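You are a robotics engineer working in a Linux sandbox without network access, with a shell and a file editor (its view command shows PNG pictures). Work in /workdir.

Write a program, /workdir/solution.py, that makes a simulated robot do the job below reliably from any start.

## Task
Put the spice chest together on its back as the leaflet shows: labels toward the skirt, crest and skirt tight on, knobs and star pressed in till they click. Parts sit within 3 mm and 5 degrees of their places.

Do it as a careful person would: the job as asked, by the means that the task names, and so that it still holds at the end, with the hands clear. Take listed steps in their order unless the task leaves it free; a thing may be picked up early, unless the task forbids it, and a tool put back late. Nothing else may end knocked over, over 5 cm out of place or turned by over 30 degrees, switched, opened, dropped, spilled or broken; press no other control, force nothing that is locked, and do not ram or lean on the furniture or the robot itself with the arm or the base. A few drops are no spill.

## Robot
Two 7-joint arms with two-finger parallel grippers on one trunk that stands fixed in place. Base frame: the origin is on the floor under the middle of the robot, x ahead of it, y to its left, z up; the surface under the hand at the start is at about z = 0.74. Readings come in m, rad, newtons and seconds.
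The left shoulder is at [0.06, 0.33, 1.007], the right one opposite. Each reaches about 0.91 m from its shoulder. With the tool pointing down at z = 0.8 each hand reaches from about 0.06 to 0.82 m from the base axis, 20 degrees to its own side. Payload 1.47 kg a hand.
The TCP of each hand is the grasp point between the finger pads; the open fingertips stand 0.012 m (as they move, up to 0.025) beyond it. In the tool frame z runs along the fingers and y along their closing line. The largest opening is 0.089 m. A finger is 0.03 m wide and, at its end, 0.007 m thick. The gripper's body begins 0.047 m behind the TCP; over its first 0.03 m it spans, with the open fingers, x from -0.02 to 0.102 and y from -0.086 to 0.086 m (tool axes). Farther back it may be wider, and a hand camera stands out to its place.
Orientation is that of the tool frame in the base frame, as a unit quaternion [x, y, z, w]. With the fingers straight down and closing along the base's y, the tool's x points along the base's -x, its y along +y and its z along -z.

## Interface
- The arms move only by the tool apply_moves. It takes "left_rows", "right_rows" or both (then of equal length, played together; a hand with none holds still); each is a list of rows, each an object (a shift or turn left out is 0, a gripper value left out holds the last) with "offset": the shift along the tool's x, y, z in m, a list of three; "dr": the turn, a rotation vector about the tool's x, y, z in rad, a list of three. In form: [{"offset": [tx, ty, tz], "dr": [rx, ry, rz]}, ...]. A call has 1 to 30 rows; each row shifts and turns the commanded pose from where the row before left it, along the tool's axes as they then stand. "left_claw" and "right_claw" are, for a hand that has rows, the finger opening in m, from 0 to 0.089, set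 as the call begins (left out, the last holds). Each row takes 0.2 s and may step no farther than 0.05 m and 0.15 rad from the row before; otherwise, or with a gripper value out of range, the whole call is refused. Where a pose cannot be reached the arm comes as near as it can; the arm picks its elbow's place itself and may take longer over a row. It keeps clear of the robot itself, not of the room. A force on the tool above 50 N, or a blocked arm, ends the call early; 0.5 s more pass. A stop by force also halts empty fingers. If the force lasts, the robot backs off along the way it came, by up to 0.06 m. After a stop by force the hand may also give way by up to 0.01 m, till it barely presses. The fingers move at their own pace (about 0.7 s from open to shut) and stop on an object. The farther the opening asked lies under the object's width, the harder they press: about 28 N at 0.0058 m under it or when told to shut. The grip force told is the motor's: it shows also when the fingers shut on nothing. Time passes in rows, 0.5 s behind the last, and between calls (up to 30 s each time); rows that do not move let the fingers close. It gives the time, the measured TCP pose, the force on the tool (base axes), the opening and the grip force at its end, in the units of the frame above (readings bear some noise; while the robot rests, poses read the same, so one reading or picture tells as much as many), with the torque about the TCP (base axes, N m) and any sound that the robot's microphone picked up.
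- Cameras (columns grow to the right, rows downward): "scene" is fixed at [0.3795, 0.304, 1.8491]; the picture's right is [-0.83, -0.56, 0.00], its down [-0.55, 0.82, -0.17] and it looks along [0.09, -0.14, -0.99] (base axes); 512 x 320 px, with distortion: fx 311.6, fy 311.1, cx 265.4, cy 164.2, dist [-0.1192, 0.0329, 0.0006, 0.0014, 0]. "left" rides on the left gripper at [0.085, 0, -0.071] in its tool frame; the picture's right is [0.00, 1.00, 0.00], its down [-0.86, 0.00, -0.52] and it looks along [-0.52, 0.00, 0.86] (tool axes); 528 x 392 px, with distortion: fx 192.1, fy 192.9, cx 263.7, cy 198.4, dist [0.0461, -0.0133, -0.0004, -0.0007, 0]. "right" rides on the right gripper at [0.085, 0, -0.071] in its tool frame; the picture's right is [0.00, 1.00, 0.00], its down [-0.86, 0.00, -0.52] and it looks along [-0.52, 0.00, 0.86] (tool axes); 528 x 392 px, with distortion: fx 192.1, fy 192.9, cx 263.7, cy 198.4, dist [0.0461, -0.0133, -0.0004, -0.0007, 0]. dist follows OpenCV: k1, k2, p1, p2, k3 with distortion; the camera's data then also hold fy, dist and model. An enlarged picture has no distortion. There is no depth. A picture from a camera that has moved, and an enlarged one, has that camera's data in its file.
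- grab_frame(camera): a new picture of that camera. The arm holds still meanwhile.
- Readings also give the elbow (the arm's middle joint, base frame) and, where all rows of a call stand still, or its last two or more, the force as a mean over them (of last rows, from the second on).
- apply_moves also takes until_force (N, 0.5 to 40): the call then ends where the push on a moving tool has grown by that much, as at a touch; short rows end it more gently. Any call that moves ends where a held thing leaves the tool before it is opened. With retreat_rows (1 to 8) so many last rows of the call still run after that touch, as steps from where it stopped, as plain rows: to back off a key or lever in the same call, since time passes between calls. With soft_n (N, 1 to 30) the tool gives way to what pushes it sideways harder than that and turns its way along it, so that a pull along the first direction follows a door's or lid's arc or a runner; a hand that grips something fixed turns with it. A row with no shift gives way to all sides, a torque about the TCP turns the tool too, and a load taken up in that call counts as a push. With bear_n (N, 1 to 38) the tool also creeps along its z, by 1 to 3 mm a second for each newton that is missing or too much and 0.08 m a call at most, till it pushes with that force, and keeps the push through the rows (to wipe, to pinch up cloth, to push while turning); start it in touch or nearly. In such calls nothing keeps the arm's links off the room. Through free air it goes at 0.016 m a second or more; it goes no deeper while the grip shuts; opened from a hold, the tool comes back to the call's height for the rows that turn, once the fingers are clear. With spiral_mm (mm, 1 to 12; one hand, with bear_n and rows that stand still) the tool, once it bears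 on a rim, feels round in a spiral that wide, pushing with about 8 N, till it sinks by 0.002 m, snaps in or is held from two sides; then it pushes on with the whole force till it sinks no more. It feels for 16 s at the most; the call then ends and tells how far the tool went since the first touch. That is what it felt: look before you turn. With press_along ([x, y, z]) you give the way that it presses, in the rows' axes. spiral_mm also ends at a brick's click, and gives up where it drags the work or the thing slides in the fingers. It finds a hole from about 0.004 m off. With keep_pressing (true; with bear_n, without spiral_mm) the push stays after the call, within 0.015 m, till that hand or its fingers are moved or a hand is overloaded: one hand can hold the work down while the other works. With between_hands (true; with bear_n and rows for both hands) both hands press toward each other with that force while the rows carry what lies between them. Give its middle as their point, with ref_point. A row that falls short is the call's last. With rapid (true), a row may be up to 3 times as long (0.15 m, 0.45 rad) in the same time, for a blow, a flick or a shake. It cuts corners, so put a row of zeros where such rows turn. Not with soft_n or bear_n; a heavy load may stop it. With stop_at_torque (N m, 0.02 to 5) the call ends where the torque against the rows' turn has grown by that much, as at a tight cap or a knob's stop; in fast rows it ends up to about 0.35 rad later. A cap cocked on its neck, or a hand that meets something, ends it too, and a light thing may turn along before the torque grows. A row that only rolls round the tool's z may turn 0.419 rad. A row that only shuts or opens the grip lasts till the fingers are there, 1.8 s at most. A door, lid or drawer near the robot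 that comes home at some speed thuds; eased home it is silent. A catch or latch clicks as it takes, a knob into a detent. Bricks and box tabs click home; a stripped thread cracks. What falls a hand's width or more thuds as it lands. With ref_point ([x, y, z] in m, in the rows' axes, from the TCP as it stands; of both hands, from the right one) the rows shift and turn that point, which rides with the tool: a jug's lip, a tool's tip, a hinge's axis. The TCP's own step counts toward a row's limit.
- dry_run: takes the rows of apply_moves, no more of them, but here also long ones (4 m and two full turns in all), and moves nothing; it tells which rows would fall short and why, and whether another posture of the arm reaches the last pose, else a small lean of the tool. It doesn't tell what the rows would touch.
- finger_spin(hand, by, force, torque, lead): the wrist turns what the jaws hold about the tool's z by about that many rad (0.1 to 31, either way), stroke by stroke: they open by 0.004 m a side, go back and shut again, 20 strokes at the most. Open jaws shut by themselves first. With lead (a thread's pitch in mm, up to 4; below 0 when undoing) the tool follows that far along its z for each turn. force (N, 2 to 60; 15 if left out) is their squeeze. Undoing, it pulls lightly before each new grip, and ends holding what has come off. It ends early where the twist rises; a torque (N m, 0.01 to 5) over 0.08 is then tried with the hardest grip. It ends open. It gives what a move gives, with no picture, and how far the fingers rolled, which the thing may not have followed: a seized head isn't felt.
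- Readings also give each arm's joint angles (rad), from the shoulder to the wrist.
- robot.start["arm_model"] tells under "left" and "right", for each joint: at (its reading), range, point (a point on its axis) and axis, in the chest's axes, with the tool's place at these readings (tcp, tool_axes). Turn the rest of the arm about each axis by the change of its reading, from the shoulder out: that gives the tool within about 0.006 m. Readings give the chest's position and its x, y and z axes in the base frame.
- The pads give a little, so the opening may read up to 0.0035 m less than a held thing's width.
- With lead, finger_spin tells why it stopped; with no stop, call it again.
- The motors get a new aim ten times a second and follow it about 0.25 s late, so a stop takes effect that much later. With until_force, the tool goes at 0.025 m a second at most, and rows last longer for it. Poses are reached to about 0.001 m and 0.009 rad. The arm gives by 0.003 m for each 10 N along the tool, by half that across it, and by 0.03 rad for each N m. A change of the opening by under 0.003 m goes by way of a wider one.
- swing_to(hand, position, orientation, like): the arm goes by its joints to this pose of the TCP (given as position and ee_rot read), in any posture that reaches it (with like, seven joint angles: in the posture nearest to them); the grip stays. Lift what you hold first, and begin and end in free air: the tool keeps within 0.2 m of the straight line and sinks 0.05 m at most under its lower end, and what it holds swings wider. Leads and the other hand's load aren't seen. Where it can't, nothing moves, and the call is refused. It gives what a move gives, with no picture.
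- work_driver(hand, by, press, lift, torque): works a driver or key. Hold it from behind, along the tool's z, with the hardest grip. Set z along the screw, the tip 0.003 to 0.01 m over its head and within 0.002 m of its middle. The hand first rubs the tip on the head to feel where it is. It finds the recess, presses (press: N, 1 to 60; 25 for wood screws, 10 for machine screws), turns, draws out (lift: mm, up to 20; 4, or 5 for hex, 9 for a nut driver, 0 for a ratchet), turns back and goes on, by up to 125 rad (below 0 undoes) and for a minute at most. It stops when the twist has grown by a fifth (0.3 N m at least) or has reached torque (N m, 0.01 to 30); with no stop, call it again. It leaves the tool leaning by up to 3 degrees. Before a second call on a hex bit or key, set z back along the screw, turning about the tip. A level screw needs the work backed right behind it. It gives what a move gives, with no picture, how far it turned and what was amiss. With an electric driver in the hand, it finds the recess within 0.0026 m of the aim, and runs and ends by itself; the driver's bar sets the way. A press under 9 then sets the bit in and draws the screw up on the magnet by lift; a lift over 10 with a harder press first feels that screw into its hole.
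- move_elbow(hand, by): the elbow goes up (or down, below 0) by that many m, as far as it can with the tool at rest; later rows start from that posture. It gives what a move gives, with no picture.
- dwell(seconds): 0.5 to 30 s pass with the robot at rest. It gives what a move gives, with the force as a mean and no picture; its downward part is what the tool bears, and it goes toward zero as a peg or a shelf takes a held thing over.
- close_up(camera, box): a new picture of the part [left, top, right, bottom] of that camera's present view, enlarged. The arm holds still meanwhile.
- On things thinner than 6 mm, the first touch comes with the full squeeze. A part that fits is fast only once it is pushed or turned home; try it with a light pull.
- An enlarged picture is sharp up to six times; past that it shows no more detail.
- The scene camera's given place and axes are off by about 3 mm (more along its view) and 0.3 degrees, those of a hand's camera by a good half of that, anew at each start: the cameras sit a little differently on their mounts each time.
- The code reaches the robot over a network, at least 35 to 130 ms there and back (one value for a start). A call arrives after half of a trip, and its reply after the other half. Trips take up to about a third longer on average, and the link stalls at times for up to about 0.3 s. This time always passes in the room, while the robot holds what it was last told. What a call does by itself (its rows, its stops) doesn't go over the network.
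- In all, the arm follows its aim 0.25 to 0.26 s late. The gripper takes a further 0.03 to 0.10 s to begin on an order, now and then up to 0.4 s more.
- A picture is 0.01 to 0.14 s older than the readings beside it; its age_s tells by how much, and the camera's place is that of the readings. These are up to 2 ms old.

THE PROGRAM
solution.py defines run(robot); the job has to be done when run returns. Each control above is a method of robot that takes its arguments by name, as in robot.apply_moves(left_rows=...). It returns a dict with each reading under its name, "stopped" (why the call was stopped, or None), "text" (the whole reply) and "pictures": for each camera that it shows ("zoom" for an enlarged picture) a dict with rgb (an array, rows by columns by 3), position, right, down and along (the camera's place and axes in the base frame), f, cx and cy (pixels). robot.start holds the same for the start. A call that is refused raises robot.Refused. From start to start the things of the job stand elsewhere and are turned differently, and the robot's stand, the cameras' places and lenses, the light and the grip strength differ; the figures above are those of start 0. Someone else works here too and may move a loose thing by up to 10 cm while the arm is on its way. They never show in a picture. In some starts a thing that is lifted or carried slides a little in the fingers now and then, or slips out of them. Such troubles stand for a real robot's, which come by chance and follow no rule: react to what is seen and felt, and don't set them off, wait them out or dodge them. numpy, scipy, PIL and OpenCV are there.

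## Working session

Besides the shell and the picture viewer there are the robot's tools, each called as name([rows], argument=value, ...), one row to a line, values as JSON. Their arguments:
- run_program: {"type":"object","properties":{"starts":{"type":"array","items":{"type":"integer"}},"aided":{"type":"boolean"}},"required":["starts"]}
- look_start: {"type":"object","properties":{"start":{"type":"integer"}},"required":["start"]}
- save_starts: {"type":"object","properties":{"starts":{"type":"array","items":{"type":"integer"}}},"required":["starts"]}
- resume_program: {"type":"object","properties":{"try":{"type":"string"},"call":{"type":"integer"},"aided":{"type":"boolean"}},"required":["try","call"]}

Start 0 reads:
time: 0.0
left_position: [0.439, 0.2834, 1.0987]
left_ee_rot: [0.0, 1.0, 0.0, 0.0]
left_ft_force: [-0.2, -0.4, -0.3]
left_torque: [-0.02, 0.0, -0.01]
left_grip_width: 0.089
left_gripper_force: 0.0
left_joint angles: [1.079, -0.471, -0.73, 1.977, -0.307, 1.529, -2.724]
left_elbow: [0.0449, 0.434, 1.2877]
right_position: [0.4402, -0.1426, 1.0503]
right_ee_rot: [0.0, 1.0, 0.0, 0.0]
right_ft_force: [0.5, -0.8, 1.3]
right_torque: [0.0, 0.01, -0.02]
right_grip_width: 0.0888
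right_gripper_force: 0.1
right_joint angles: [1.456, -0.311, -0.866, 1.997, -0.241, 1.356, -2.477]
right_elbow: [0.0934, -0.3913, 1.297]
chest position: [0.0001, -0.0001, 1.0071]
chest axes: [[1.0, -0.0002, 0.0], [0.0002, 1.0, 0.0], [0.0, 0.0, 1.0]]
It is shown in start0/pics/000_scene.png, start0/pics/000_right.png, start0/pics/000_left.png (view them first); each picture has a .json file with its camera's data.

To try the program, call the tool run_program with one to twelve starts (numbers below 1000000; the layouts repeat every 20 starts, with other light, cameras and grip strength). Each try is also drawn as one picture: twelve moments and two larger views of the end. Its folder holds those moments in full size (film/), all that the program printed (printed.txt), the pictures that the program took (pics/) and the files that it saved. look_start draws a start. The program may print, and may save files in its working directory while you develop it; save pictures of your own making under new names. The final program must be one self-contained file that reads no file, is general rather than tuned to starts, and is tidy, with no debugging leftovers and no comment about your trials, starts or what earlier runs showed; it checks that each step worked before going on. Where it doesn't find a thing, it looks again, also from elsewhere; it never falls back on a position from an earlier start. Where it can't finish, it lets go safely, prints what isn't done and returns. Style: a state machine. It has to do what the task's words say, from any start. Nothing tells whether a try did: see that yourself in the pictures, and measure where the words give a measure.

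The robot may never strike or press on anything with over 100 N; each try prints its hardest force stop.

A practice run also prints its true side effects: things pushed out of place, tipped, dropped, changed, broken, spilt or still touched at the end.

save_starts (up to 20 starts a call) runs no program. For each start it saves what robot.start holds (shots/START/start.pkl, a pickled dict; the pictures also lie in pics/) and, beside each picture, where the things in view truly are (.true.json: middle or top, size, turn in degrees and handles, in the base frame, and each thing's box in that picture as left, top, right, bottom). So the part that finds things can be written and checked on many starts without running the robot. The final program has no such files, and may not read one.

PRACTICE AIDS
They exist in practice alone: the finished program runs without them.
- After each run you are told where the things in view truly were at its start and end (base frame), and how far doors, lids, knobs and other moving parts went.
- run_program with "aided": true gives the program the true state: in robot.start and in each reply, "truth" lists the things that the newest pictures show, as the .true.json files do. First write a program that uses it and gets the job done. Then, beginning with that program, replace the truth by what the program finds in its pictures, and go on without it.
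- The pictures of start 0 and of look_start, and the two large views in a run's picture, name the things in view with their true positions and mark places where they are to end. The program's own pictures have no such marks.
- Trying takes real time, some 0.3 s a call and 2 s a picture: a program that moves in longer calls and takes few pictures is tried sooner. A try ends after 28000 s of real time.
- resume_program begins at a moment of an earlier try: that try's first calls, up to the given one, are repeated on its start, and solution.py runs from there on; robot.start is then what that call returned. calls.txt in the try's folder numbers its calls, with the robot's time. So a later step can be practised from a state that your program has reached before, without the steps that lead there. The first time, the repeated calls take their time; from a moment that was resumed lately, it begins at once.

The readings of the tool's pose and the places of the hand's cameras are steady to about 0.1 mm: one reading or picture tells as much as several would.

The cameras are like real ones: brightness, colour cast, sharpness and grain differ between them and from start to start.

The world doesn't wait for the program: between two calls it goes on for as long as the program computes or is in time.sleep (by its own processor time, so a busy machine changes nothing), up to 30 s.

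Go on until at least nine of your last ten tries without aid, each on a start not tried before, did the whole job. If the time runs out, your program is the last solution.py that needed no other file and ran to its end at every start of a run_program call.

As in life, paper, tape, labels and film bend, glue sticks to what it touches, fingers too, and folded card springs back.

```bash
cd /workdir; ls -laR . | head -50; cat start0/pics/*.json
```

```text
.:
total 16
drwxr-xr-x  4 agent agent 4096 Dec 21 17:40 .
drwxr-xr-x 22 root  root  4096 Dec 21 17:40 ..
drwxr-xr-x  2 agent agent 4096 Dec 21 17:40 pics
drwxr-xr-x  3 agent agent 4096 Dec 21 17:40 start0

./pics:
total 8
drwxr-xr-x 2 agent agent 4096 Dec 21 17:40 .
drwxr-xr-x 4 agent agent 4096 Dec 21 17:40 ..

./start0:
total 12
drwxr-xr-x 3 agent agent 4096 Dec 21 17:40 .
drwxr-xr-x 4 agent agent 4096 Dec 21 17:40 ..
drwxr-xr-x 2 agent agent 4096 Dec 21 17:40 pics

./start0/pics:
total 864
drwxr-xr-x 2 agent agent   4096 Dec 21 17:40 .
drwxr-xr-x 3 agent agent   4096 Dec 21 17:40 ..
-rw-r--r-- 1 agent agent    276 Jan  1  1970 000_left.json
-rw-r--r-- 1 agent agent 301603 Jan  1  1970 000_left.png
-rw-r--r-- 1 agent agent    277 Jan  1  1970 000_right.json
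-rw-r--r-- 1 agent agent 298938 Jan  1  1970 000_right.png
-rw-r--r-- 1 agent agent    275 Jan  1  1970 000_scene.json
-rw-r--r-- 1 agent agent 258526 Jan  1  1970 000_scene.png
{"position": [0.3539, 0.2833, 1.1691], "right": [0.0013, 1.0, -0.0003], "down": [0.8556, -0.001, 0.5177], "along": [0.5177, -0.0009, -0.8556], "f": 192.1, "cx": 263.7, "cy": 198.4, "fy": 192.9, "dist": [0.0461, -0.0133, -0.0004, -0.0007, 0], "model": "radial", "age_s": 0.067}{"position": [0.3547, -0.1424, 1.1198], "right": [0.0012, 1.0, -0.0002], "down": [0.8557, -0.001, 0.5176], "along": [0.5176, -0.0007, -0.8557], "f": 192.1, "cx": 263.7, "cy": 198.4, "fy": 192.9, "dist": [0.0461, -0.0133, -0.0004, -0.0007, 0], "model": "radial", "age_s": 0.092}{"position": [0.3795, 0.304, 1.8491], "right": [-0.8274, -0.5617, 0.0], "down": [-0.5538, 0.8157, -0.1674], "along": [0.094, -0.1385, -0.9859], "f": 311.6, "cx": 265.4, "cy": 164.2, "fy": 311.1, "dist": [-0.1192, 0.0329, 0.0006, 0.0014, 0], "model": "radial", "age_s": 0.092}
```

View /workdir/start0/pics/000_scene.png

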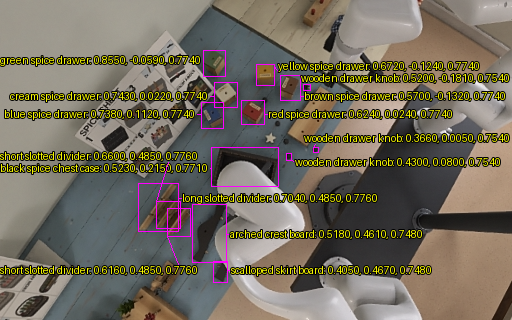

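View /workdir/start0/pics/000_right.png

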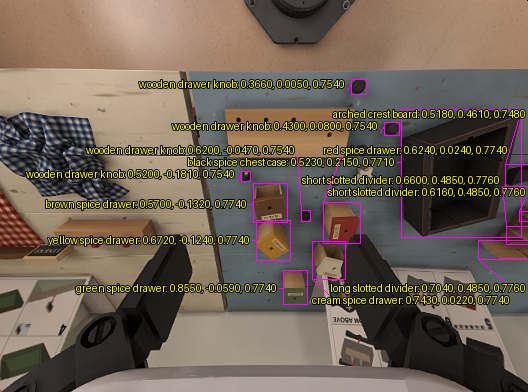

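View /workdir/start0/pics/000_left.png

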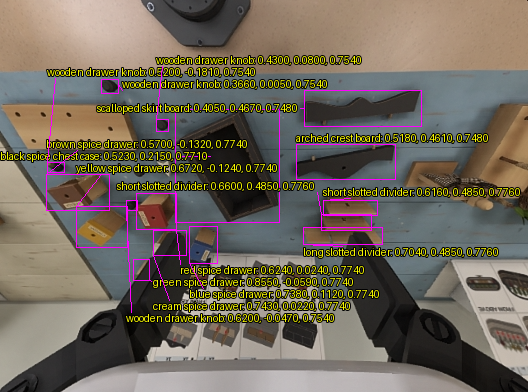

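save_starts(starts=[0,1,2,3,4,5,6,7,8,9,10,11,12,13,14,15,16,17,18,19])

```text
shots/0: start.pkl, pics/000_scene.true.json, pics/000_right.true.json, pics/000_left.true.json
shots/1: start.pkl, pics/000_scene.true.json, pics/000_right.true.json, pics/000_left.true.json
shots/2: start.pkl, pics/000_scene.true.json, pics/000_right.true.json, pics/000_left.true.json
shots/3: start.pkl, pics/000_scene.true.json, pics/000_right.true.json, pics/000_left.true.json
shots/4: start.pkl, pics/000_scene.true.json, pics/000_right.true.json, pics/000_left.true.json
shots/5: start.pkl, pics/000_scene.true.json, pics/000_right.true.json, pics/000_left.true.json
shots/6: start.pkl, pics/000_scene.true.json, pics/000_right.true.json, pics/000_left.true.json
shots/7: start.pkl, pics/000_scene.true.json, pics/000_right.true.json, pics/000_left.true.json
shots/8: start.pkl, pics/000_scene.true.json, pics/000_right.true.json, pics/000_left.true.json
shots/9: start.pkl, pics/000_scene.true.json, pics/000_right.true.json, pics/000_left.true.json
shots/10: start.pkl, pics/000_scene.true.json, pics/000_right.true.json, pics/000_left.true.json
shots/11: start.pkl, pics/000_scene.true.json, pics/000_right.true.json, pics/000_left.true.json
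shots/12: start.pkl, pics/000_scene.true.json, pics/000_right.true.json, pics/000_left.true.json
shots/13: start.pkl, pics/000_scene.true.json, pics/000_right.true.json, pics/000_left.true.json
shots/14: start.pkl, pics/000_scene.true.json, pics/000_right.true.json, pics/000_left.true.json
shots/15: start.pkl, pics/000_scene.true.json, pics/000_right.true.json, pics/000_left.true.json
shots/16: start.pkl, pics/000_scene.true.json, pics/000_right.true.json, pics/000_left.true.json
shots/17: start.pkl, pics/000_scene.true.json, pics/000_right.true.json, pics/000_left.true.json
shots/18: start.pkl, pics/000_scene.true.json, pics/000_right.true.json, pics/000_left.true.json
shots/19: start.pkl, pics/000_scene.true.json, pics/000_right.true.json, pics/000_left.true.json
```

```bash
cd /workdir; ls -R shots | head -40; nproc; free -g; python3 -c "import cv2,scipy,numpy,sys;print(cv2.__version__,scipy.__version__,numpy.__version__,sys.version)"; pip list 2>/dev/null
```

```text
shots:
0
1
10
11
12
13
14
15
16
17
18
19
2
3
4
5
6
7
8
9

shots/0:
pics
start.pkl

shots/0/pics:
000_left.json
000_left.png
000_left.true.json
000_right.json
000_right.png
000_right.true.json
000_scene.json
000_scene.png
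000_scene.true.json

shots/1:
pics
start.pkl
2
               total        used        free      shared  buff/cache   available
Mem:               3           0           3           0           0           3
Swap:              0           0           0
4.12.0 1.16.1 2.3.5 3.13.15 (main, Aug  5 2026, 12:25:43) [GCC 15.3.0]
```

```bash
cd /workdir; cat shots/0/pics/000_scene.true.json; echo; cat shots/0/pics/000_left.true.json | head -c 3000; python3 -c "
import pickle
d=pickle.load(open('shots/0/start.pkl','rb'))
for k,v in d.items():
    if k=='pictures':
        for c,p in v.items(): print(c,{a:(b if a!='rgb' else b.shape) for a,b in p.items()})
    else: print(k,v)
"
```

```text
{"time_s": 0.0, "things": [{"name": "black spice chest case", "centre": [0.523, 0.215, 0.771], "size": [0.206, 0.13, 0.062], "yaw": 22.0, "tilt": 0, "foot_top_z": [0.74, 0.802], "box": [211, 147, 278, 186]}, {"name": "long slotted divider", "centre": [0.704, 0.485, 0.776], "size": [0.188, 0.006, 0.056], "yaw": -90.0, "tilt": 0, "foot_top_z": [0.748, 0.804], "box": [138, 183, 178, 231]}, {"name": "short slotted divider", "centre": [0.616, 0.485, 0.776], "size": [0.106, 0.006, 0.056], "yaw": -90.0, "tilt": 0, "foot_top_z": [0.748, 0.804], "box": [167, 208, 190, 236]}, {"name": "short slotted divider", "centre": [0.66, 0.485, 0.776], "size": [0.106, 0.006, 0.056], "yaw": -90.0, "tilt": 0, "foot_top_z": [0.748, 0.804], "box": [156, 201, 180, 228]}, {"name": "red spice drawer", "centre": [0.624, 0.024, 0.774], "size": [0.06, 0.05, 0.068], "yaw": 3.0, "tilt": 0, "foot_top_z": [0.74, 0.808], "box": [241, 100, 264, 124]}, {"name": "yellow spice drawer", "centre": [0.672, -0.124, 0.774], "size": [0.06, 0.05, 0.068], "yaw": -142.0, "tilt": 0, "foot_top_z": [0.74, 0.808], "box": [256, 64, 274, 85]}, {"name":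 "green spice drawer", "centre": [0.855, -0.059, 0.774], "size": [0.06, 0.05, 0.068], "yaw": -87.0, "tilt": 0, "foot_top_z": [0.74, 0.808], "box": [203, 50, 225, 76]}, {"name": "blue spice drawer", "centre": [0.738, 0.112, 0.774], "size": [0.06, 0.05, 0.068], "yaw": 154.0, "tilt": 0, "foot_top_z": [0.74, 0.808], "box": [201, 102, 223, 128]}, {"name": "cream spice drawer", "centre": [0.743, 0.022, 0.774], "size": [0.06, 0.05, 0.068], "yaw": 71.0, "tilt": 0, "foot_top_z": [0.74, 0.808], "box": [214, 82, 237, 107]}, {"name": "brown spice drawer", "centre": [0.57, -0.132, 0.774], "size": [0.06, 0.05, 0.068], "yaw": 101.0, "tilt": 0, "foot_top_z": [0.74, 0.808], "box": [280, 75, 300, 100]}, {"name": "arched crest board", "centre": [0.518, 0.461, 0.748], "size": [0.206, 0.066, 0.016], "yaw": -79.0, "tilt": 0, "foot_top_z": [0.74, 0.756], "box": [192, 204, 226, 262]}, {"name": "scalloped skirt board", "centre": [0.405, 0.467, 0.748], "size": [0.206, 0.046, 0.016], "yaw": 95.0, "tilt": 0, "foot_top_z": [0.74, 0.756], "box": [213, 261, 227, 282]}, {"name": "wooden drawer knob", "centre": [0.52, -0.181, 0.754], "size": [0.02, 0.02, 0.028], "yaw": -78.0, "tilt": 137, "foot_top_z": [0.735, 0.774], "box": [303, 84, 310, 90]}, {"name": "wooden drawer knob", "centre": [0.366, 0.005, 0.754], "size": [0.02, 0.02, 0.028], "yaw": -115.0, "tilt": 0, "foot_top_z": [0.74, 0.769], "box": [313, 147, 318, 152]}, {"name": "wooden drawer knob", "centre": [0.62, -0.047, 0.754], "size": [0.02, 0.02, 0.028], "yaw": 170.0, "tilt": 0, "foot_top_z": [0.74, 0.769]}, {"name": "wooden drawer knob", "centre": [0.43, 0.08, 0.754], "size": [0.02, 0.02, 0.028], "yaw": 111.0, "tilt": 0, "foot_top_z": [0.74, 0.769], "box": [286, 153, 291, 160]}]}
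{"time_s": 0.0, "things": [{"name": "black spice chest case", "centre": [0.523, 0.215, 0.771], "size": [0.206, 0.13, 0.062], "yaw": 22.0, "tilt": 0, "foot_top_z": [0.74, 0.802], "box": [175, 109, 279, 222]}, {"name": "long slotted divider", "centre": [0.704, 0.485, 0.776], "size": [0.188, 0.006, 0.056], "yaw": -90.0, "tilt": 0, "foot_top_z": [0.748, 0.804], "box": [303, 227, 382, 244]}, {"name": "short slotted divider", "centre": [0.616, 0.485, 0.776], "size": [0.106, 0.006, 0.056], "yaw": -90.0, "tilt": 0, "foot_top_z": [0.748, 0.804], "box": [323, 200, 377, 215]}, {"name": "short slotted divider", "centre": [0.66, 0.485, 0.776], "size": [0.106, 0.006, 0.056], "yaw": -90.0, "tilt": 0, "foot_top_z": [0.748, 0.804], "box": [321, 214, 371, 230]}, {"name": "red spice drawer", "centre": [0.624, 0.024, 0.774], "size": [0.06, 0.05, 0.068], "yaw": 3.0, "tilt": 0, "foot_top_z": [0.74, 0.808], "box": [136, 193, 176, 229]}, {"name": "yellow spice drawer", "centre": [0.672, -0.124, 0.774], "size": [0.06, 0.05, 0.068], "yaw": -142.0, "tilt": 0, "foot_top_z": [0.74, 0.808], "box": [76, 206, 127, 247]}, {"name": "green spice drawer", "centre": [0.855, -0.059, 0.774], "size": [0.06, 0.05, 0.068], "yaw": -87.0, "tilt": 0, "foot_top_z": [0.74, 0.808], "box": [133, 259, 149, 280]}, {"name": "blue spice drawer", "centre": [0.738, 0.112, 0.774], "size": [0.06, 0.05, 0.068], "yaw": 154.0, "tilt": 0, "foot_top_z": [0.74, 0.808], "box": [189, 226, 217, 263]}, {"name": "cream spice drawer", "centre": [0.743, 0.022, 0.774], "size": [0.06, 0.05, 0.068], "yaw": 71.0, "tilt": 0, "foot_top_z": [0.74, 0.808], "box": [153, 230, 186, 255]}, {"name": "brown spice drawer", "centre": [0.57, -0.132, 0.774], "size": [0.06, 0.05, 0.068], "yaw": 101.0, "tilt": 0, "foot_top_z": [0.74, 0.808], "box": [46, 174,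 109, 210]}, {"name": "arched crest board", "centre": [0.518, 0.461, 0.748], "size": [0.206, 0.066, 0.016], "yaw": -79.0, "tilt": 0, "foot_top_z": [0.74, 0.756], "box": [296, 144, 395, 179]}, {"name": "scalloped skirt board", "centre": [0.405, 0.467, 0.748], "size": [0.206, 0.046, 0.016], "yaw": 95.0, "tilt": 0, "foot_top_z": [0.74, 0.756], "box": [304, 90, 421, 126]}, {"name": "wooden drawer knob", "centre": [0.52, -0.181, 0.754], "size": [0.02, 0.02, 0.028], "yaw": -78.0, "tilt": 137, "foot_top_z": [0.735, 0.774], "box": [47, 162, 64, 172]}, {"name": "wooden drawer knob", "centre": [0.366, 0.005, 0.754], "size": [0.02, 0.02, 0.028], "yaw": -115.0, "tilt": 0, "foot_top_z": [0.74, 0.769], "box": [101, 79, 118, 93]}, {"name": "wooden drawer knob", "centre": [0.62, -0.047, 0.754], "size": [0.02, 0.02, 0.028], "yaw": 170.0, "tilt": 0, "foot_top_z": [0.74, 0.769], "box": [126, 200, 137, 210]}, {"name": "wooden drawer knob", "centre": [0.43, 0.08, 0.754], "size": [0.02, 0.02, 0.028], "yaw": 111.0, "tilt": 0, "foot_top_z": [0.74, 0.769], "box": [156, 119, 168, 131]}]}stopped None
text time: 0.0
left_position: [0.439, 0.2834, 1.0987]
left_ee_rot: [0.0, 1.0, 0.0, 0.0]
left_ft_force: [-0.2, -0.4, -0.3]
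left_torque: [-0.02, 0.0, -0.01]
left_grip_width: 0.089
left_gripper_force: 0.0
left_joint angles: [1.079, -0.471, -0.73, 1.977, -0.307, 1.529, -2.724]
left_elbow: [0.0449, 0.434, 1.2877]
right_position: [0.4402, -0.1426, 1.0503]
right_ee_rot: [0.0, 1.0, 0.0, 0.0]
right_ft_force: [0.5, -0.8, 1.3]
right_torque: [0.0, 0.01, -0.02]
right_grip_width: 0.0888
right_gripper_force: 0.1
right_joint angles: [1.456, -0.311, -0.866, 1.997, -0.241, 1.356, -2.477]
right_elbow: [0.0934, -0.3913, 1.297]
chest position: [0.0001, -0.0001, 1.0071]
chest axes: [[1.0, -0.0002, 0.0], [0.0002, 1.0, 0.0], [0.0, 0.0, 1.0]]
time 0.0
left_position [0.439, 0.2834, 1.0987]
left_ee_rot [0.0, 1.0, 0.0, 0.0]
left_ft_force [-0.2, -0.4, -0.3]
left_torque [-0.02, 0.0, -0.01]
left_grip_width 0.089
left_gripper_force 0.0
left_joint angles [1.079, -0.471, -0.73, 1.977, -0.307, 1.529, -2.724]
left_elbow [0.0449, 0.434, 1.2877]
right_position [0.4402, -0.1426, 1.0503]
right_ee_rot [0.0, 1.0, 0.0, 0.0]
right_ft_force [0.5, -0.8, 1.3]
right_torque [0.0, 0.01, -0.02]
right_grip_width 0.0888
right_gripper_force 0.1
right_joint angles [1.456, -0.311, -0.866, 1.997, -0.241, 1.356, -2.477]
right_elbow [0.0934, -0.3913, 1.297]
chest position [0.0001, -0.0001, 1.0071]
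chest axes [[1.0, -0.0002, 0.0], [0.0002, 1.0, 0.0], [0.0, 0.0, 1.0]]
scene {'position': array([0.3795, 0.304 , 1.8491]), 'right': array([-0.8274, -0.5617,  0.    ]), 'down': array([-0.5538,  0.8157, -0.1674]), 'along': array([ 0.094 , -0.1385, -0.9859]), 'f': 311.6, 'cx': 265.4, 'cy': 164.2, 'fy': 311.1, 'dist': array([-0.1192,  0.0329,  0.0006,  0.0014,  0.    ]), 'model': 'radial', 'age_s': 0.092, 'rgb': (320, 512, 3)}
right {'position': array([ 0.3547, -0.1424,  1.1198]), 'right': array([ 1.2e-03,  1.0e+00, -2.0e-04]), 'down': array([ 0.8557, -0.001 ,  0.5176]), 'along': array([ 5.176e-01, -7.000e-04, -8.557e-01]), 'f': 192.1, 'cx': 263.7, 'cy': 198.4, 'fy': 192.9, 'dist': array([ 0.0461, -0.0133, -0.0004, -0.0007,  0.    ]), 'model': 'radial', 'age_s': 0.092, 'rgb': (392, 528, 3)}
left {'position': array([0.3539, 0.2833, 1.1691]), 'right': array([ 1.3e-03,  1.0e+00, -3.0e-04]), 'down': array([ 0.8556, -0.001 ,  0.5177]), 'along': array([ 0.5177, -0.0009, -0.8556]), 'f': 192.1, 'cx': 263.7, 'cy': 198.4, 'fy': 192.9, 'dist': array([ 0.0461, -0.0133, -0.0004, -0.0007,  0.    ]), 'model': 'radial', 'age_s': 0.067, 'rgb': (392, 528, 3)}
arm_model {'left': {'at': [1.07792, -0.47124, -0.7299, 1.97728, -0.30805, 1.52926, -2.72376], 'range': [[-3.05433, 3.05433], [-2.02458, 2.05949], [-3.05433, 3.05433], [-0.05236, 3.15905], [-3.05433, 3.05433], [-1.65806, 3.10669], [-3.05433, 3.05433]], 'point': [[0.06, 0.33, 0.0], [0.06, 0.33, 0.0], [-0.0029, 0.4472, 0.2611], [0.0444, 0.433, 0.2788], [0.3695, 0.3143, 0.3384], [0.3695, 0.3143, 0.3384], [0.4389, 0.2835, 0.2414]], 'axis': [[0.0, 0.0, -1.0], [0.881, 0.4731, 0.0], [0.2148, -0.4, -0.891], [0.3755, 0.876, -0.3027], [-0.9131, 0.4057, 0.0415], [0.406, 0.9139, 0.0001], [-0.0001, -0.0001, 1.0]], 'slides': [False, False, False, False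, False, False, False], 'tcp': [0.4389, 0.2835, 0.0916], 'tool_axes': [[-1.0, 0.0002, -0.0001], [0.0002, 1.0, 0.0001], [0.0001, 0.0001, -1.0]]}, 'right': {'at': [1.45508, -0.31049, -0.86656, 1.99648, -0.24051, 1.3563, -2.47627], 'range': [[-3.05433, 3.05433], [-2.02458, 2.05949], [-3.05433, 3.05433], [-0.05236, 3.15905], [-3.05433, 3.05433], [-1.65806, 3.10669], [-3.05433, 3.05433]], 'point': [[0.06, -0.33, 0.0], [0.06, -0.33, 0.0], [0.0497, -0.4189, 0.279], [0.0931, -0.3914, 0.2894], [0.3805, -0.1896, 0.29], [0.3805, -0.1896, 0.29], [0.4403, -0.1427, 0.193]], 'axis': [[0.0, 0.0, 1.0], [-0.9933, 0.1155, 0.0], [-0.0353, -0.3035, 0.9522], [-0.5593, 0.7956, 0.2329], [0.7689, 0.6029, -0.213], [-0.617, 0.787, 0.0001], [-0.0002, 0.0, -1.0]], 'slides': [False, False, False, False, False, False, False], 'tcp': [0.4403, -0.1427, 0.0432], 'tool_axes': [[-1.0, 0.0003, 0.0002], [0.0003, 1.0, 0.0], [-0.0002, 0.0, -1.0]]}}
```

```bash
cd /workdir; python3 -c "
import cv2
for c in ['scene','left','right']:
    im=cv2.imread(f'shots/0/pics/000_{c}.png'); cv2.imwrite(f'/tmp/v_{c}.png',cv2.resize(im,None,fx=3,fy=3,interpolation=cv2.INTER_CUBIC))
"
```

```text
(no output)
```

View /tmp/v_scene.png

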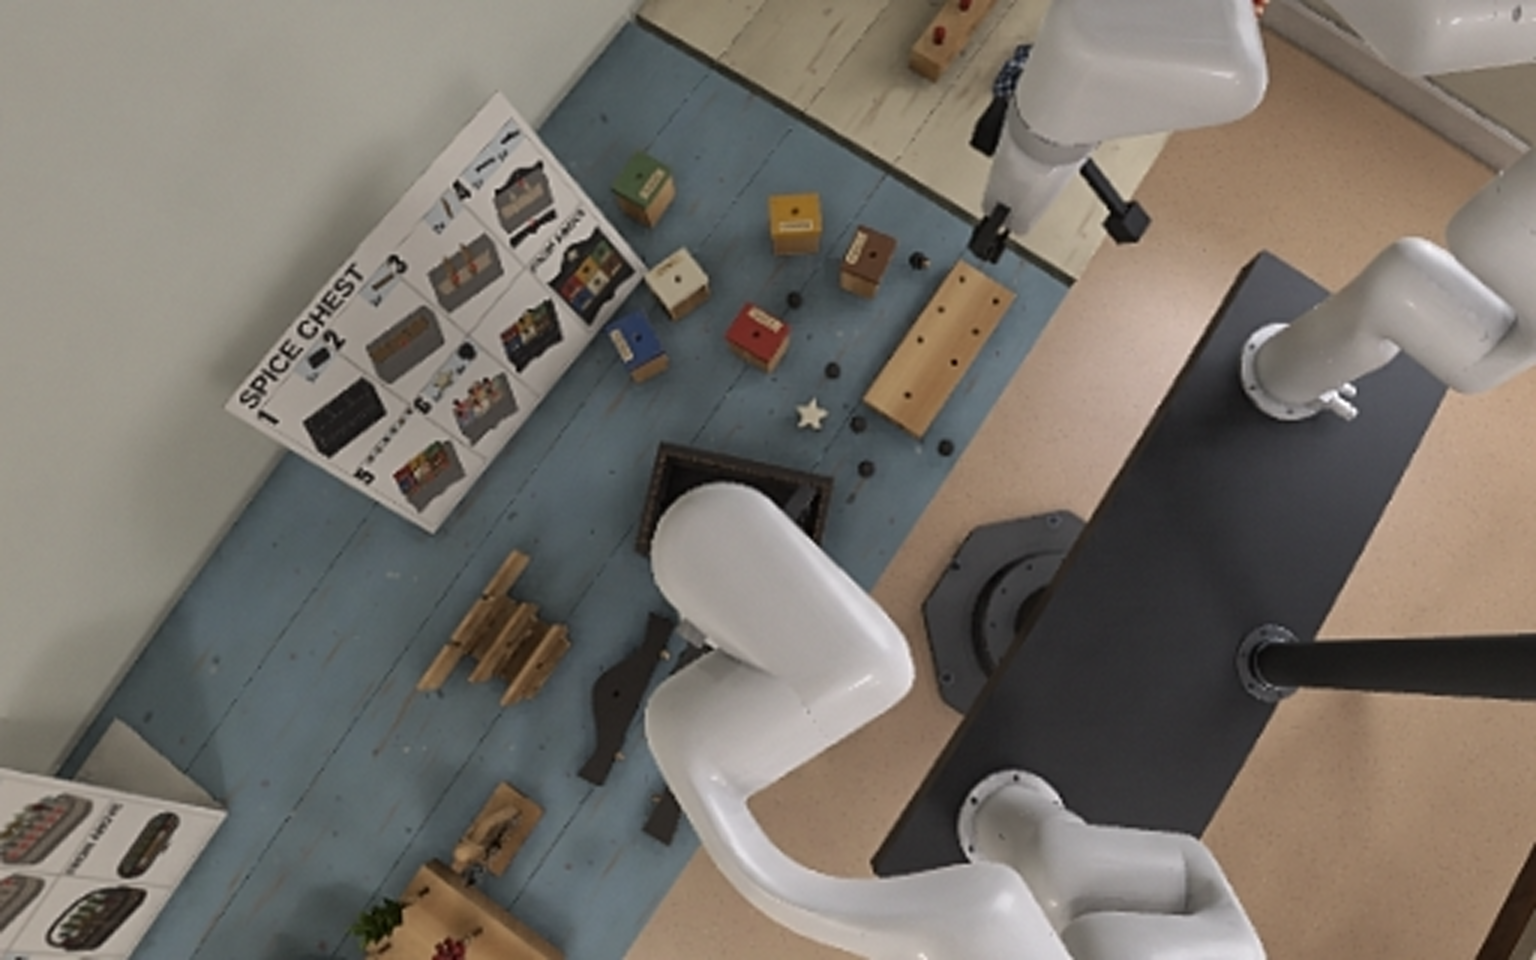

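View /tmp/v_left.png

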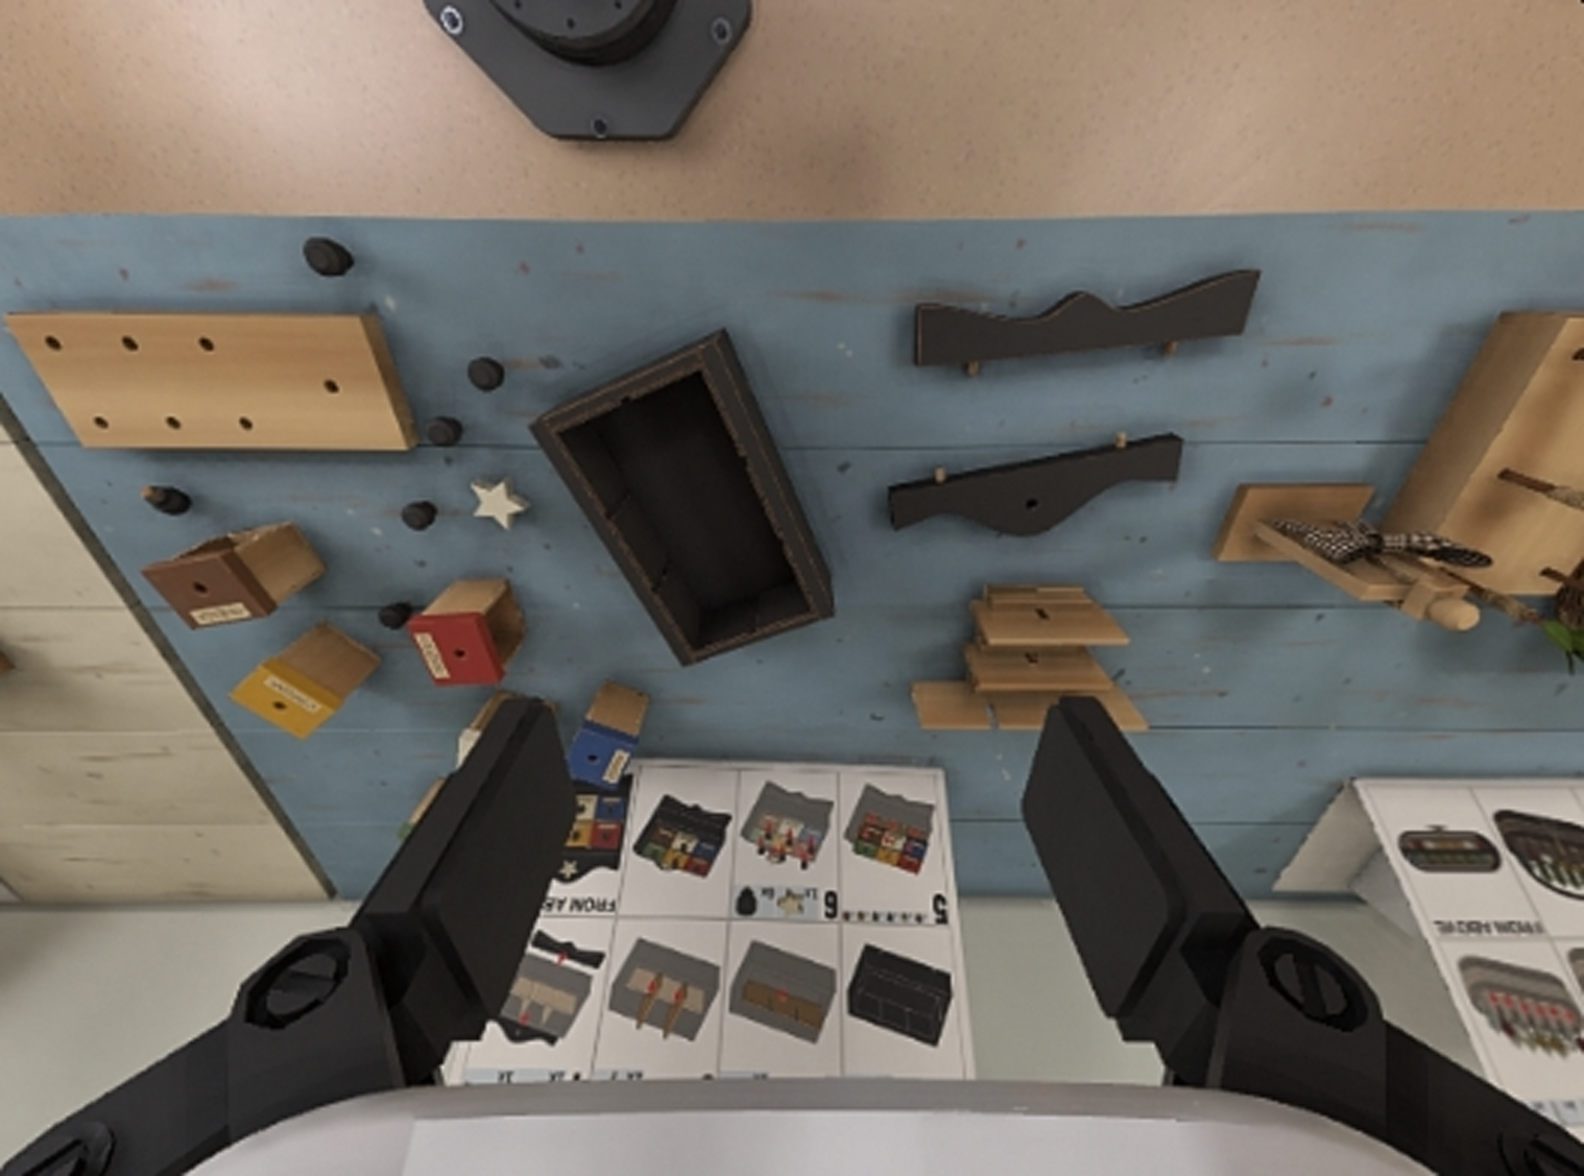

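```bash
cd /workdir; python3 -c "
import cv2,numpy as np
for k in range(2):
  ims=[]
  for s in range(10*k,10*k+10):
    im=cv2.imread(f'shots/{s}/pics/000_scene.png'); cv2.putText(im,str(s),(5,25),0,0.9,(0,255,255),2); ims.append(im)
  ims+= [ims[0]*0]*2
  cv2.imwrite(f'/tmp/m{k}.png',np.vstack([np.hstack(ims[i*3:i*3+3]) for i in range(4)]))
"
python3 - <<'E'
import json
for s in range(20):
    th={}
    for c in ['scene','left','right']:
        for t in json.load(open(f'/workdir/shots/{s}/pics/000_{c}.true.json'))['things']:
            th[(t['name'],tuple(t['centre']))]=t
    print('==',s)
    print('; '.join(f"{k[0].replace(' spice drawer','').replace('wooden drawer ','').replace(' slotted divider','').replace(' board','')} {t['centre'][0]:.2f},{t['centre'][1]:.2f},{t['centre'][2]:.3f} y{t['yaw']:.0f}"+(f" T{t['tilt']}" if t['tilt'] else '') for k,t in sorted(th.items())))
    if s<2: print({k[0]:t['size'] for k,t in th.items()})
E
```

```text
== 0
arched crest 0.52,0.46,0.748 y-79; black spice chest case 0.52,0.21,0.771 y22; blue 0.74,0.11,0.774 y154; brown 0.57,-0.13,0.774 y101; cream 0.74,0.02,0.774 y71; green 0.85,-0.06,0.774 y-87; long 0.70,0.48,0.776 y-90; red 0.62,0.02,0.774 y3; scalloped skirt 0.41,0.47,0.748 y95; short 0.62,0.48,0.776 y-90; short 0.66,0.48,0.776 y-90; knob 0.37,0.01,0.754 y-115; knob 0.43,0.08,0.754 y111; knob 0.52,-0.18,0.754 y-78 T137; knob 0.62,-0.05,0.754 y170; yellow 0.67,-0.12,0.774 y-142
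{'black spice chest case': [0.206, 0.13, 0.062], 'long slotted divider': [0.188, 0.006, 0.056], 'short slotted divider': [0.106, 0.006, 0.056], 'red spice drawer': [0.06, 0.05, 0.068], 'yellow spice drawer': [0.06, 0.05, 0.068], 'green spice drawer': [0.06, 0.05, 0.068], 'blue spice drawer': [0.06, 0.05, 0.068], 'cream spice drawer': [0.06, 0.05, 0.068], 'brown spice drawer': [0.06, 0.05, 0.068], 'arched crest board': [0.206, 0.066, 0.016], 'scalloped skirt board': [0.206, 0.046, 0.016], 'wooden drawer knob': [0.02, 0.02, 0.028]}
== 1
arched crest 0.55,0.50,0.748 y97; black spice chest case 0.61,0.23,0.771 y-90; blue 0.47,0.10,0.774 y96; brown 0.59,-0.02,0.774 y-144; cream 0.77,-0.04,0.774 y85; green 0.68,-0.01,0.774 y93; long 0.75,0.54,0.776 y-90; red 0.75,0.20,0.774 y133; scalloped skirt 0.45,0.51,0.748 y83; short 0.67,0.54,0.776 y-90; short 0.71,0.54,0.776 y-90; knob 0.47,0.21,0.754 y155; knob 0.74,-0.11,0.754 y-44; knob 0.75,-0.16,0.754 y-69; knob 0.80,0.09,0.754 y77; yellow 0.57,-0.14,0.774 y-63
{'black spice chest case': [0.206, 0.13, 0.062], 'long slotted divider': [0.188, 0.006, 0.056], 'short slotted divider': [0.106, 0.006, 0.056], 'red spice drawer': [0.06, 0.05, 0.068], 'yellow spice drawer': [0.06, 0.05, 0.068], 'green spice drawer': [0.06, 0.05, 0.068], 'blue spice drawer': [0.06, 0.05, 0.068], 'cream spice drawer': [0.06, 0.05, 0.068], 'brown spice drawer': [0.06, 0.05, 0.068], 'arched crest board': [0.206, 0.066, 0.016], 'scalloped skirt board': [0.206, 0.046, 0.016], 'wooden drawer knob': [0.02, 0.02, 0.028]}
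== 2
arched crest 0.52,0.49,0.748 y-96; black spice chest case 0.50,0.20,0.771 y170; blue 0.51,0.06,0.774 y63; brown 0.58,-0.03,0.774 y91; cream 0.85,-0.16,0.774 y-180; green 0.70,0.20,0.774 y84; long 0.70,0.48,0.776 y-90; red 0.68,0.08,0.774 y77; scalloped skirt 0.42,0.50,0.748 y-97; short 0.62,0.48,0.776 y-90; short 0.66,0.48,0.776 y-90; knob 0.37,-0.09,0.754 y-92; knob 0.39,0.08,0.748 y-150 T72; knob 0.55,-0.09,0.754 y-74; knob 0.69,-0.19,0.754 y18; yellow 0.58,-0.26,0.774 y91
== 3
arched crest 0.47,0.46,0.748 y-108; black spice chest case 0.61,0.18,0.771 y41; blue 0.51,-0.10,0.774 y-90; brown 0.50,-0.31,0.774 y177; cream 0.62,-0.23,0.774 y144; green 0.60,-0.01,0.774 y15; long 0.70,0.43,0.776 y-90; red 0.72,-0.14,0.774 y-148; scalloped skirt 0.37,0.15,0.748 y-108; short 0.62,0.43,0.776 y-90; short 0.66,0.43,0.776 y-90; knob 0.39,-0.20,0.754 y75; knob 0.40,-0.28,0.754 y-28; knob 0.52,0.02,0.754 y-37; knob 0.70,-0.06,0.754 y77; yellow 0.82,-0.15,0.774 y-147
== 4
arched crest 0.58,0.39,0.748 y-96; black spice chest case 0.61,0.15,0.771 y-88; blue 0.75,0.04,0.774 y-99; brown 0.75,-0.10,0.774 y-14; cream 0.81,-0.20,0.774 y-107; green 0.46,0.15,0.774 y-165; long 0.75,0.39,0.776 y-90; red 0.69,-0.23,0.774 y12; scalloped skirt 0.48,0.38,0.748 y-85; short 0.67,0.39,0.776 y-90; short 0.71,0.39,0.776 y-90; knob 0.43,-0.30,0.754 y-98; knob 0.50,-0.04,0.754 y159; knob 0.57,-0.10,0.754 y-158; knob 0.59,-0.02,0.754 y35; yellow 0.59,-0.30,0.774 y127
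== 5
arched crest 0.57,0.47,0.748 y-85; black spice chest case 0.63,0.19,0.771 y-91; blue 0.61,-0.01,0.774 y-91; brown 0.58,-0.11,0.774 y-4; cream 0.89,-0.18,0.774 y-121; green 0.69,0.01,0.774 y102; long 0.75,0.48,0.776 y-90; red 0.88,-0.09,0.774 y-41; scalloped skirt 0.47,0.54,0.748 y-101; short 0.67,0.48,0.776 y-90; short 0.71,0.48,0.776 y-90; knob 0.45,0.16,0.754 y31; knob 0.53,0.05,0.754 y-79; knob 0.73,0.14,0.754 y35; knob 0.75,-0.04,0.754 y176; yellow 0.56,-0.23,0.774 y88
== 6
arched crest 0.50,0.51,0.748 y-89; black spice chest case 0.60,0.28,0.771 y-175; blue 0.63,0.04,0.774 y14; brown 0.65,-0.13,0.774 y-63; cream 0.49,-0.20,0.774 y-84; green 0.41,0.23,0.774 y84; long 0.70,0.54,0.776 y-90; red 0.62,0.12,0.774 y-125; scalloped skirt 0.41,0.60,0.748 y-86; short 0.62,0.54,0.776 y-90; short 0.66,0.54,0.776 y-90; knob 0.37,-0.07,0.754 y114; knob 0.55,-0.12,0.750 y120 T90; knob 0.74,0.19,0.754 y-128; knob 0.80,0.05,0.754 y-20; yellow 0.77,-0.12,0.774 y14
== 7
arched crest 0.59,0.38,0.748 y-94; black spice chest case 0.69,0.17,0.771 y-174; blue 0.66,-0.06,0.774 y-5; brown 0.67,-0.25,0.774 y55; cream 0.77,-0.13,0.774 y124; green 0.75,-0.04,0.774 y10; long 0.75,0.39,0.776 y-90; red 0.57,0.04,0.774 y15; scalloped skirt 0.47,0.38,0.748 y-77; short 0.67,0.39,0.776 y-90; short 0.71,0.39,0.776 y-90; knob 0.43,-0.34,0.754 y-153; knob 0.54,-0.15,0.754 y-64; knob 0.67,-0.33,0.754 y14; knob 0.80,-0.30,0.754 y-64; yellow 0.51,-0.36,0.774 y81
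== 8
arched crest 0.64,0.38,0.748 y-88; black spice chest case 0.68,0.15,0.771 y-89; blue 0.76,-0.02,0.774 y14; brown 0.66,-0.07,0.774 y-14; cream 0.78,-0.22,0.774 y169; green 0.51,-0.05,0.774 y-135; long 0.80,0.39,0.776 y-90; red 0.69,-0.20,0.774 y-100; scalloped skirt 0.54,0.43,0.748 y-85; short 0.72,0.39,0.776 y-90; short 0.76,0.39,0.776 y-90; knob 0.53,0.10,0.754 y113; knob 0.55,0.15,0.754 y110; knob 0.57,0.22,0.754 y-148; knob 0.64,-0.14,0.754 y-98; yellow 0.69,-0.29,0.774 y15
== 9
arched crest 0.55,0.46,0.748 y-67; black spice chest case 0.62,0.20,0.771 y-110; blue 0.59,0.01,0.774 y-93; brown 0.79,0.06,0.774 y84; cream 0.68,-0.14,0.774 y-51; green 0.82,-0.16,0.774 y-171; long 0.75,0.48,0.776 y-90; red 0.68,-0.04,0.774 y-101; scalloped skirt 0.43,0.49,0.748 y-86; short 0.67,0.48,0.776 y-90; short 0.71,0.48,0.776 y-90; knob 0.48,0.12,0.754 y81; knob 0.51,0.03,0.754 y131; knob 0.74,-0.01,0.754 y-101; knob 0.82,-0.02,0.754 y-148; yellow 0.57,-0.12,0.774 y-140
== 10
arched crest 0.47,0.48,0.748 y82; black spice chest case 0.56,0.19,0.771 y-16; blue 0.47,0.04,0.774 y-26; brown 0.37,-0.21,0.774 y-143; cream 0.73,-0.06,0.774 y-88; green 0.59,0.38,0.774 y81; long 0.65,0.54,0.776 y-90; red 0.66,-0.14,0.774 y-129; scalloped skirt 0.35,0.49,0.748 y87; short 0.57,0.54,0.776 y-90; short 0.61,0.54,0.776 y-90; knob 0.32,-0.15,0.754 y94 T137; knob 0.38,0.10,0.754 y-174; knob 0.41,0.18,0.754 y-11; knob 0.46,-0.05,0.754 y102; yellow 0.60,-0.03,0.774 y162
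== 11
arched crest 0.58,0.56,0.748 y-91; black spice chest case 0.57,0.35,0.771 y-179; blue 0.55,-0.16,0.774 y96; brown 0.61,0.20,0.774 y-158; cream 0.72,-0.10,0.774 y-111; green 0.45,0.15,0.774 y-175; long 0.75,0.58,0.776 y-90; red 0.73,0.04,0.774 y-177; scalloped skirt 0.50,0.59,0.748 y96; short 0.67,0.58,0.776 y-90; short 0.71,0.58,0.776 y-90; knob 0.48,0.25,0.754 y-169; knob 0.49,-0.18,0.750 y-154 T136; knob 0.52,0.13,0.754 y-142; knob 0.63,0.08,0.754 y150; yellow 0.61,-0.06,0.774 y167
== 12
arched crest 0.51,0.49,0.748 y-90; black spice chest case 0.57,0.16,0.771 y96; blue 0.42,0.26,0.774 y73; brown 0.69,-0.11,0.774 y89; cream 0.79,-0.09,0.774 y126; green 0.70,0.01,0.774 y9; long 0.70,0.48,0.776 y-90; red 0.56,-0.20,0.774 y19; scalloped skirt 0.43,0.52,0.748 y88; short 0.62,0.48,0.776 y-90; short 0.66,0.48,0.776 y-90; knob 0.36,-0.14,0.754 y-53; knob 0.44,0.06,0.754 y102; knob 0.54,-0.15,0.750 y99 T90; knob 0.68,0.09,0.754 y-132; yellow 0.56,-0.09,0.774 y-92
== 13
arched crest 0.53,0.49,0.748 y-107; black spice chest case 0.57,0.20,0.771 y-85; blue 0.43,0.25,0.774 y-95; brown 0.54,-0.05,0.774 y-161; cream 0.76,-0.17,0.774 y18; green 0.48,0.04,0.774 y154; long 0.70,0.48,0.776 y-90; red 0.88,-0.04,0.774 y-18; scalloped skirt 0.42,0.48,0.748 y93; short 0.62,0.48,0.776 y-90; short 0.66,0.48,0.776 y-90; knob 0.45,0.11,0.754 y141; knob 0.67,-0.11,0.754 y75; knob 0.68,0.01,0.754 y-69; knob 0.70,0.15,0.754 y-31; yellow 0.60,-0.19,0.774 y-120
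== 14
arched crest 0.53,0.46,0.748 y106; black spice chest case 0.60,0.19,0.771 y97; blue 0.48,-0.25,0.774 y-28; brown 0.55,-0.09,0.774 y-177; cream 0.66,-0.20,0.774 y-79; green 0.86,-0.17,0.774 y162; long 0.70,0.48,0.776 y-90; red 0.74,-0.02,0.774 y-178; scalloped skirt 0.42,0.50,0.748 y88; short 0.62,0.48,0.776 y-90; short 0.66,0.48,0.776 y-90; knob 0.36,-0.09,0.754 y-54; knob 0.38,-0.24,0.754 y149; knob 0.44,0.23,0.754 y-31; knob 0.59,-0.22,0.754 y-121; yellow 0.58,-0.17,0.774 y1
== 15
arched crest 0.46,0.57,0.748 y-91; black spice chest case 0.55,0.29,0.771 y170; blue 0.76,0.22,0.774 y-99; brown 0.62,-0.02,0.774 y179; cream 0.72,-0.00,0.774 y-159; green 0.85,0.00,0.774 y-33; long 0.75,0.58,0.776 y-90; red 0.66,0.10,0.774 y-22; scalloped skirt 0.63,0.44,0.748 y172; short 0.67,0.58,0.776 y-90; short 0.71,0.58,0.776 y-90; knob 0.41,0.08,0.754 y-162; knob 0.45,0.16,0.754 y-25; knob 0.56,0.15,0.754 y-32; knob 0.61,-0.08,0.754 y28; yellow 0.73,0.32,0.774 y76
== 16
arched crest 0.60,0.37,0.748 y-92; black spice chest case 0.67,0.12,0.771 y-84; blue 0.51,0.01,0.774 y-2; brown 0.79,-0.18,0.774 y-165; cream 0.88,-0.10,0.774 y-78; green 0.70,-0.07,0.774 y-108; long 0.75,0.43,0.776 y-90; red 0.67,-0.16,0.774 y-51; scalloped skirt 0.46,0.38,0.748 y-125; short 0.67,0.43,0.776 y-90; short 0.71,0.43,0.776 y-90; knob 0.42,0.06,0.754 y-15; knob 0.43,-0.17,0.754 y-45; knob 0.47,0.07,0.754 y-106; knob 0.64,-0.05,0.754 y-55; yellow 0.61,-0.24,0.774 y-90
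== 17
arched crest 0.44,0.46,0.748 y-83; black spice chest case 0.42,0.26,0.771 y3; blue 0.41,0.10,0.774 y164; brown 0.42,-0.07,0.774 y173; cream 0.56,-0.02,0.774 y8; green 0.57,0.11,0.774 y-11; long 0.60,0.48,0.776 y-90; red 0.66,-0.09,0.774 y19; scalloped skirt 0.30,0.49,0.748 y-94; short 0.52,0.48,0.776 y-90; short 0.56,0.48,0.776 y-90; knob 0.30,-0.26,0.754 y-5 T137; knob 0.48,0.01,0.754 y-91; knob 0.53,-0.08,0.754 y8; knob 0.73,-0.14,0.754 y73; yellow 0.45,-0.18,0.774 y17
== 18
arched crest 0.59,0.34,0.748 y97; black spice chest case 0.65,0.12,0.771 y-9; blue 0.66,-0.05,0.774 y-81; brown 0.65,-0.16,0.774 y-16; cream 0.90,-0.23,0.774 y143; green 0.77,-0.02,0.774 y-73; long 0.80,0.43,0.776 y-90; red 0.74,-0.17,0.774 y-86; scalloped skirt 0.50,0.54,0.748 y93; short 0.72,0.43,0.776 y-90; short 0.76,0.43,0.776 y-90; knob 0.49,0.21,0.754 y13; knob 0.52,-0.03,0.754 y-66; knob 0.59,-0.01,0.754 y-150; knob 0.60,-0.06,0.754 y130; yellow 0.64,-0.26,0.774 y75
== 19
arched crest 0.45,0.56,0.748 y-87; black spice chest case 0.54,0.18,0.771 y-87; blue 0.74,-0.20,0.774 y-116; brown 0.60,-0.07,0.774 y150; cream 0.64,-0.21,0.774 y84; green 0.78,-0.10,0.774 y-156; long 0.70,0.48,0.776 y-90; red 0.67,0.07,0.774 y-56; scalloped skirt 0.41,0.31,0.748 y-100; short 0.62,0.48,0.776 y-90; short 0.66,0.48,0.776 y-90; knob 0.41,-0.24,0.754 y4; knob 0.44,0.04,0.754 y158 T137; knob 0.57,0.04,0.754 y-140; knob 0.73,-0.00,0.754 y85; yellow 0.51,-0.21,0.774 y-179
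```

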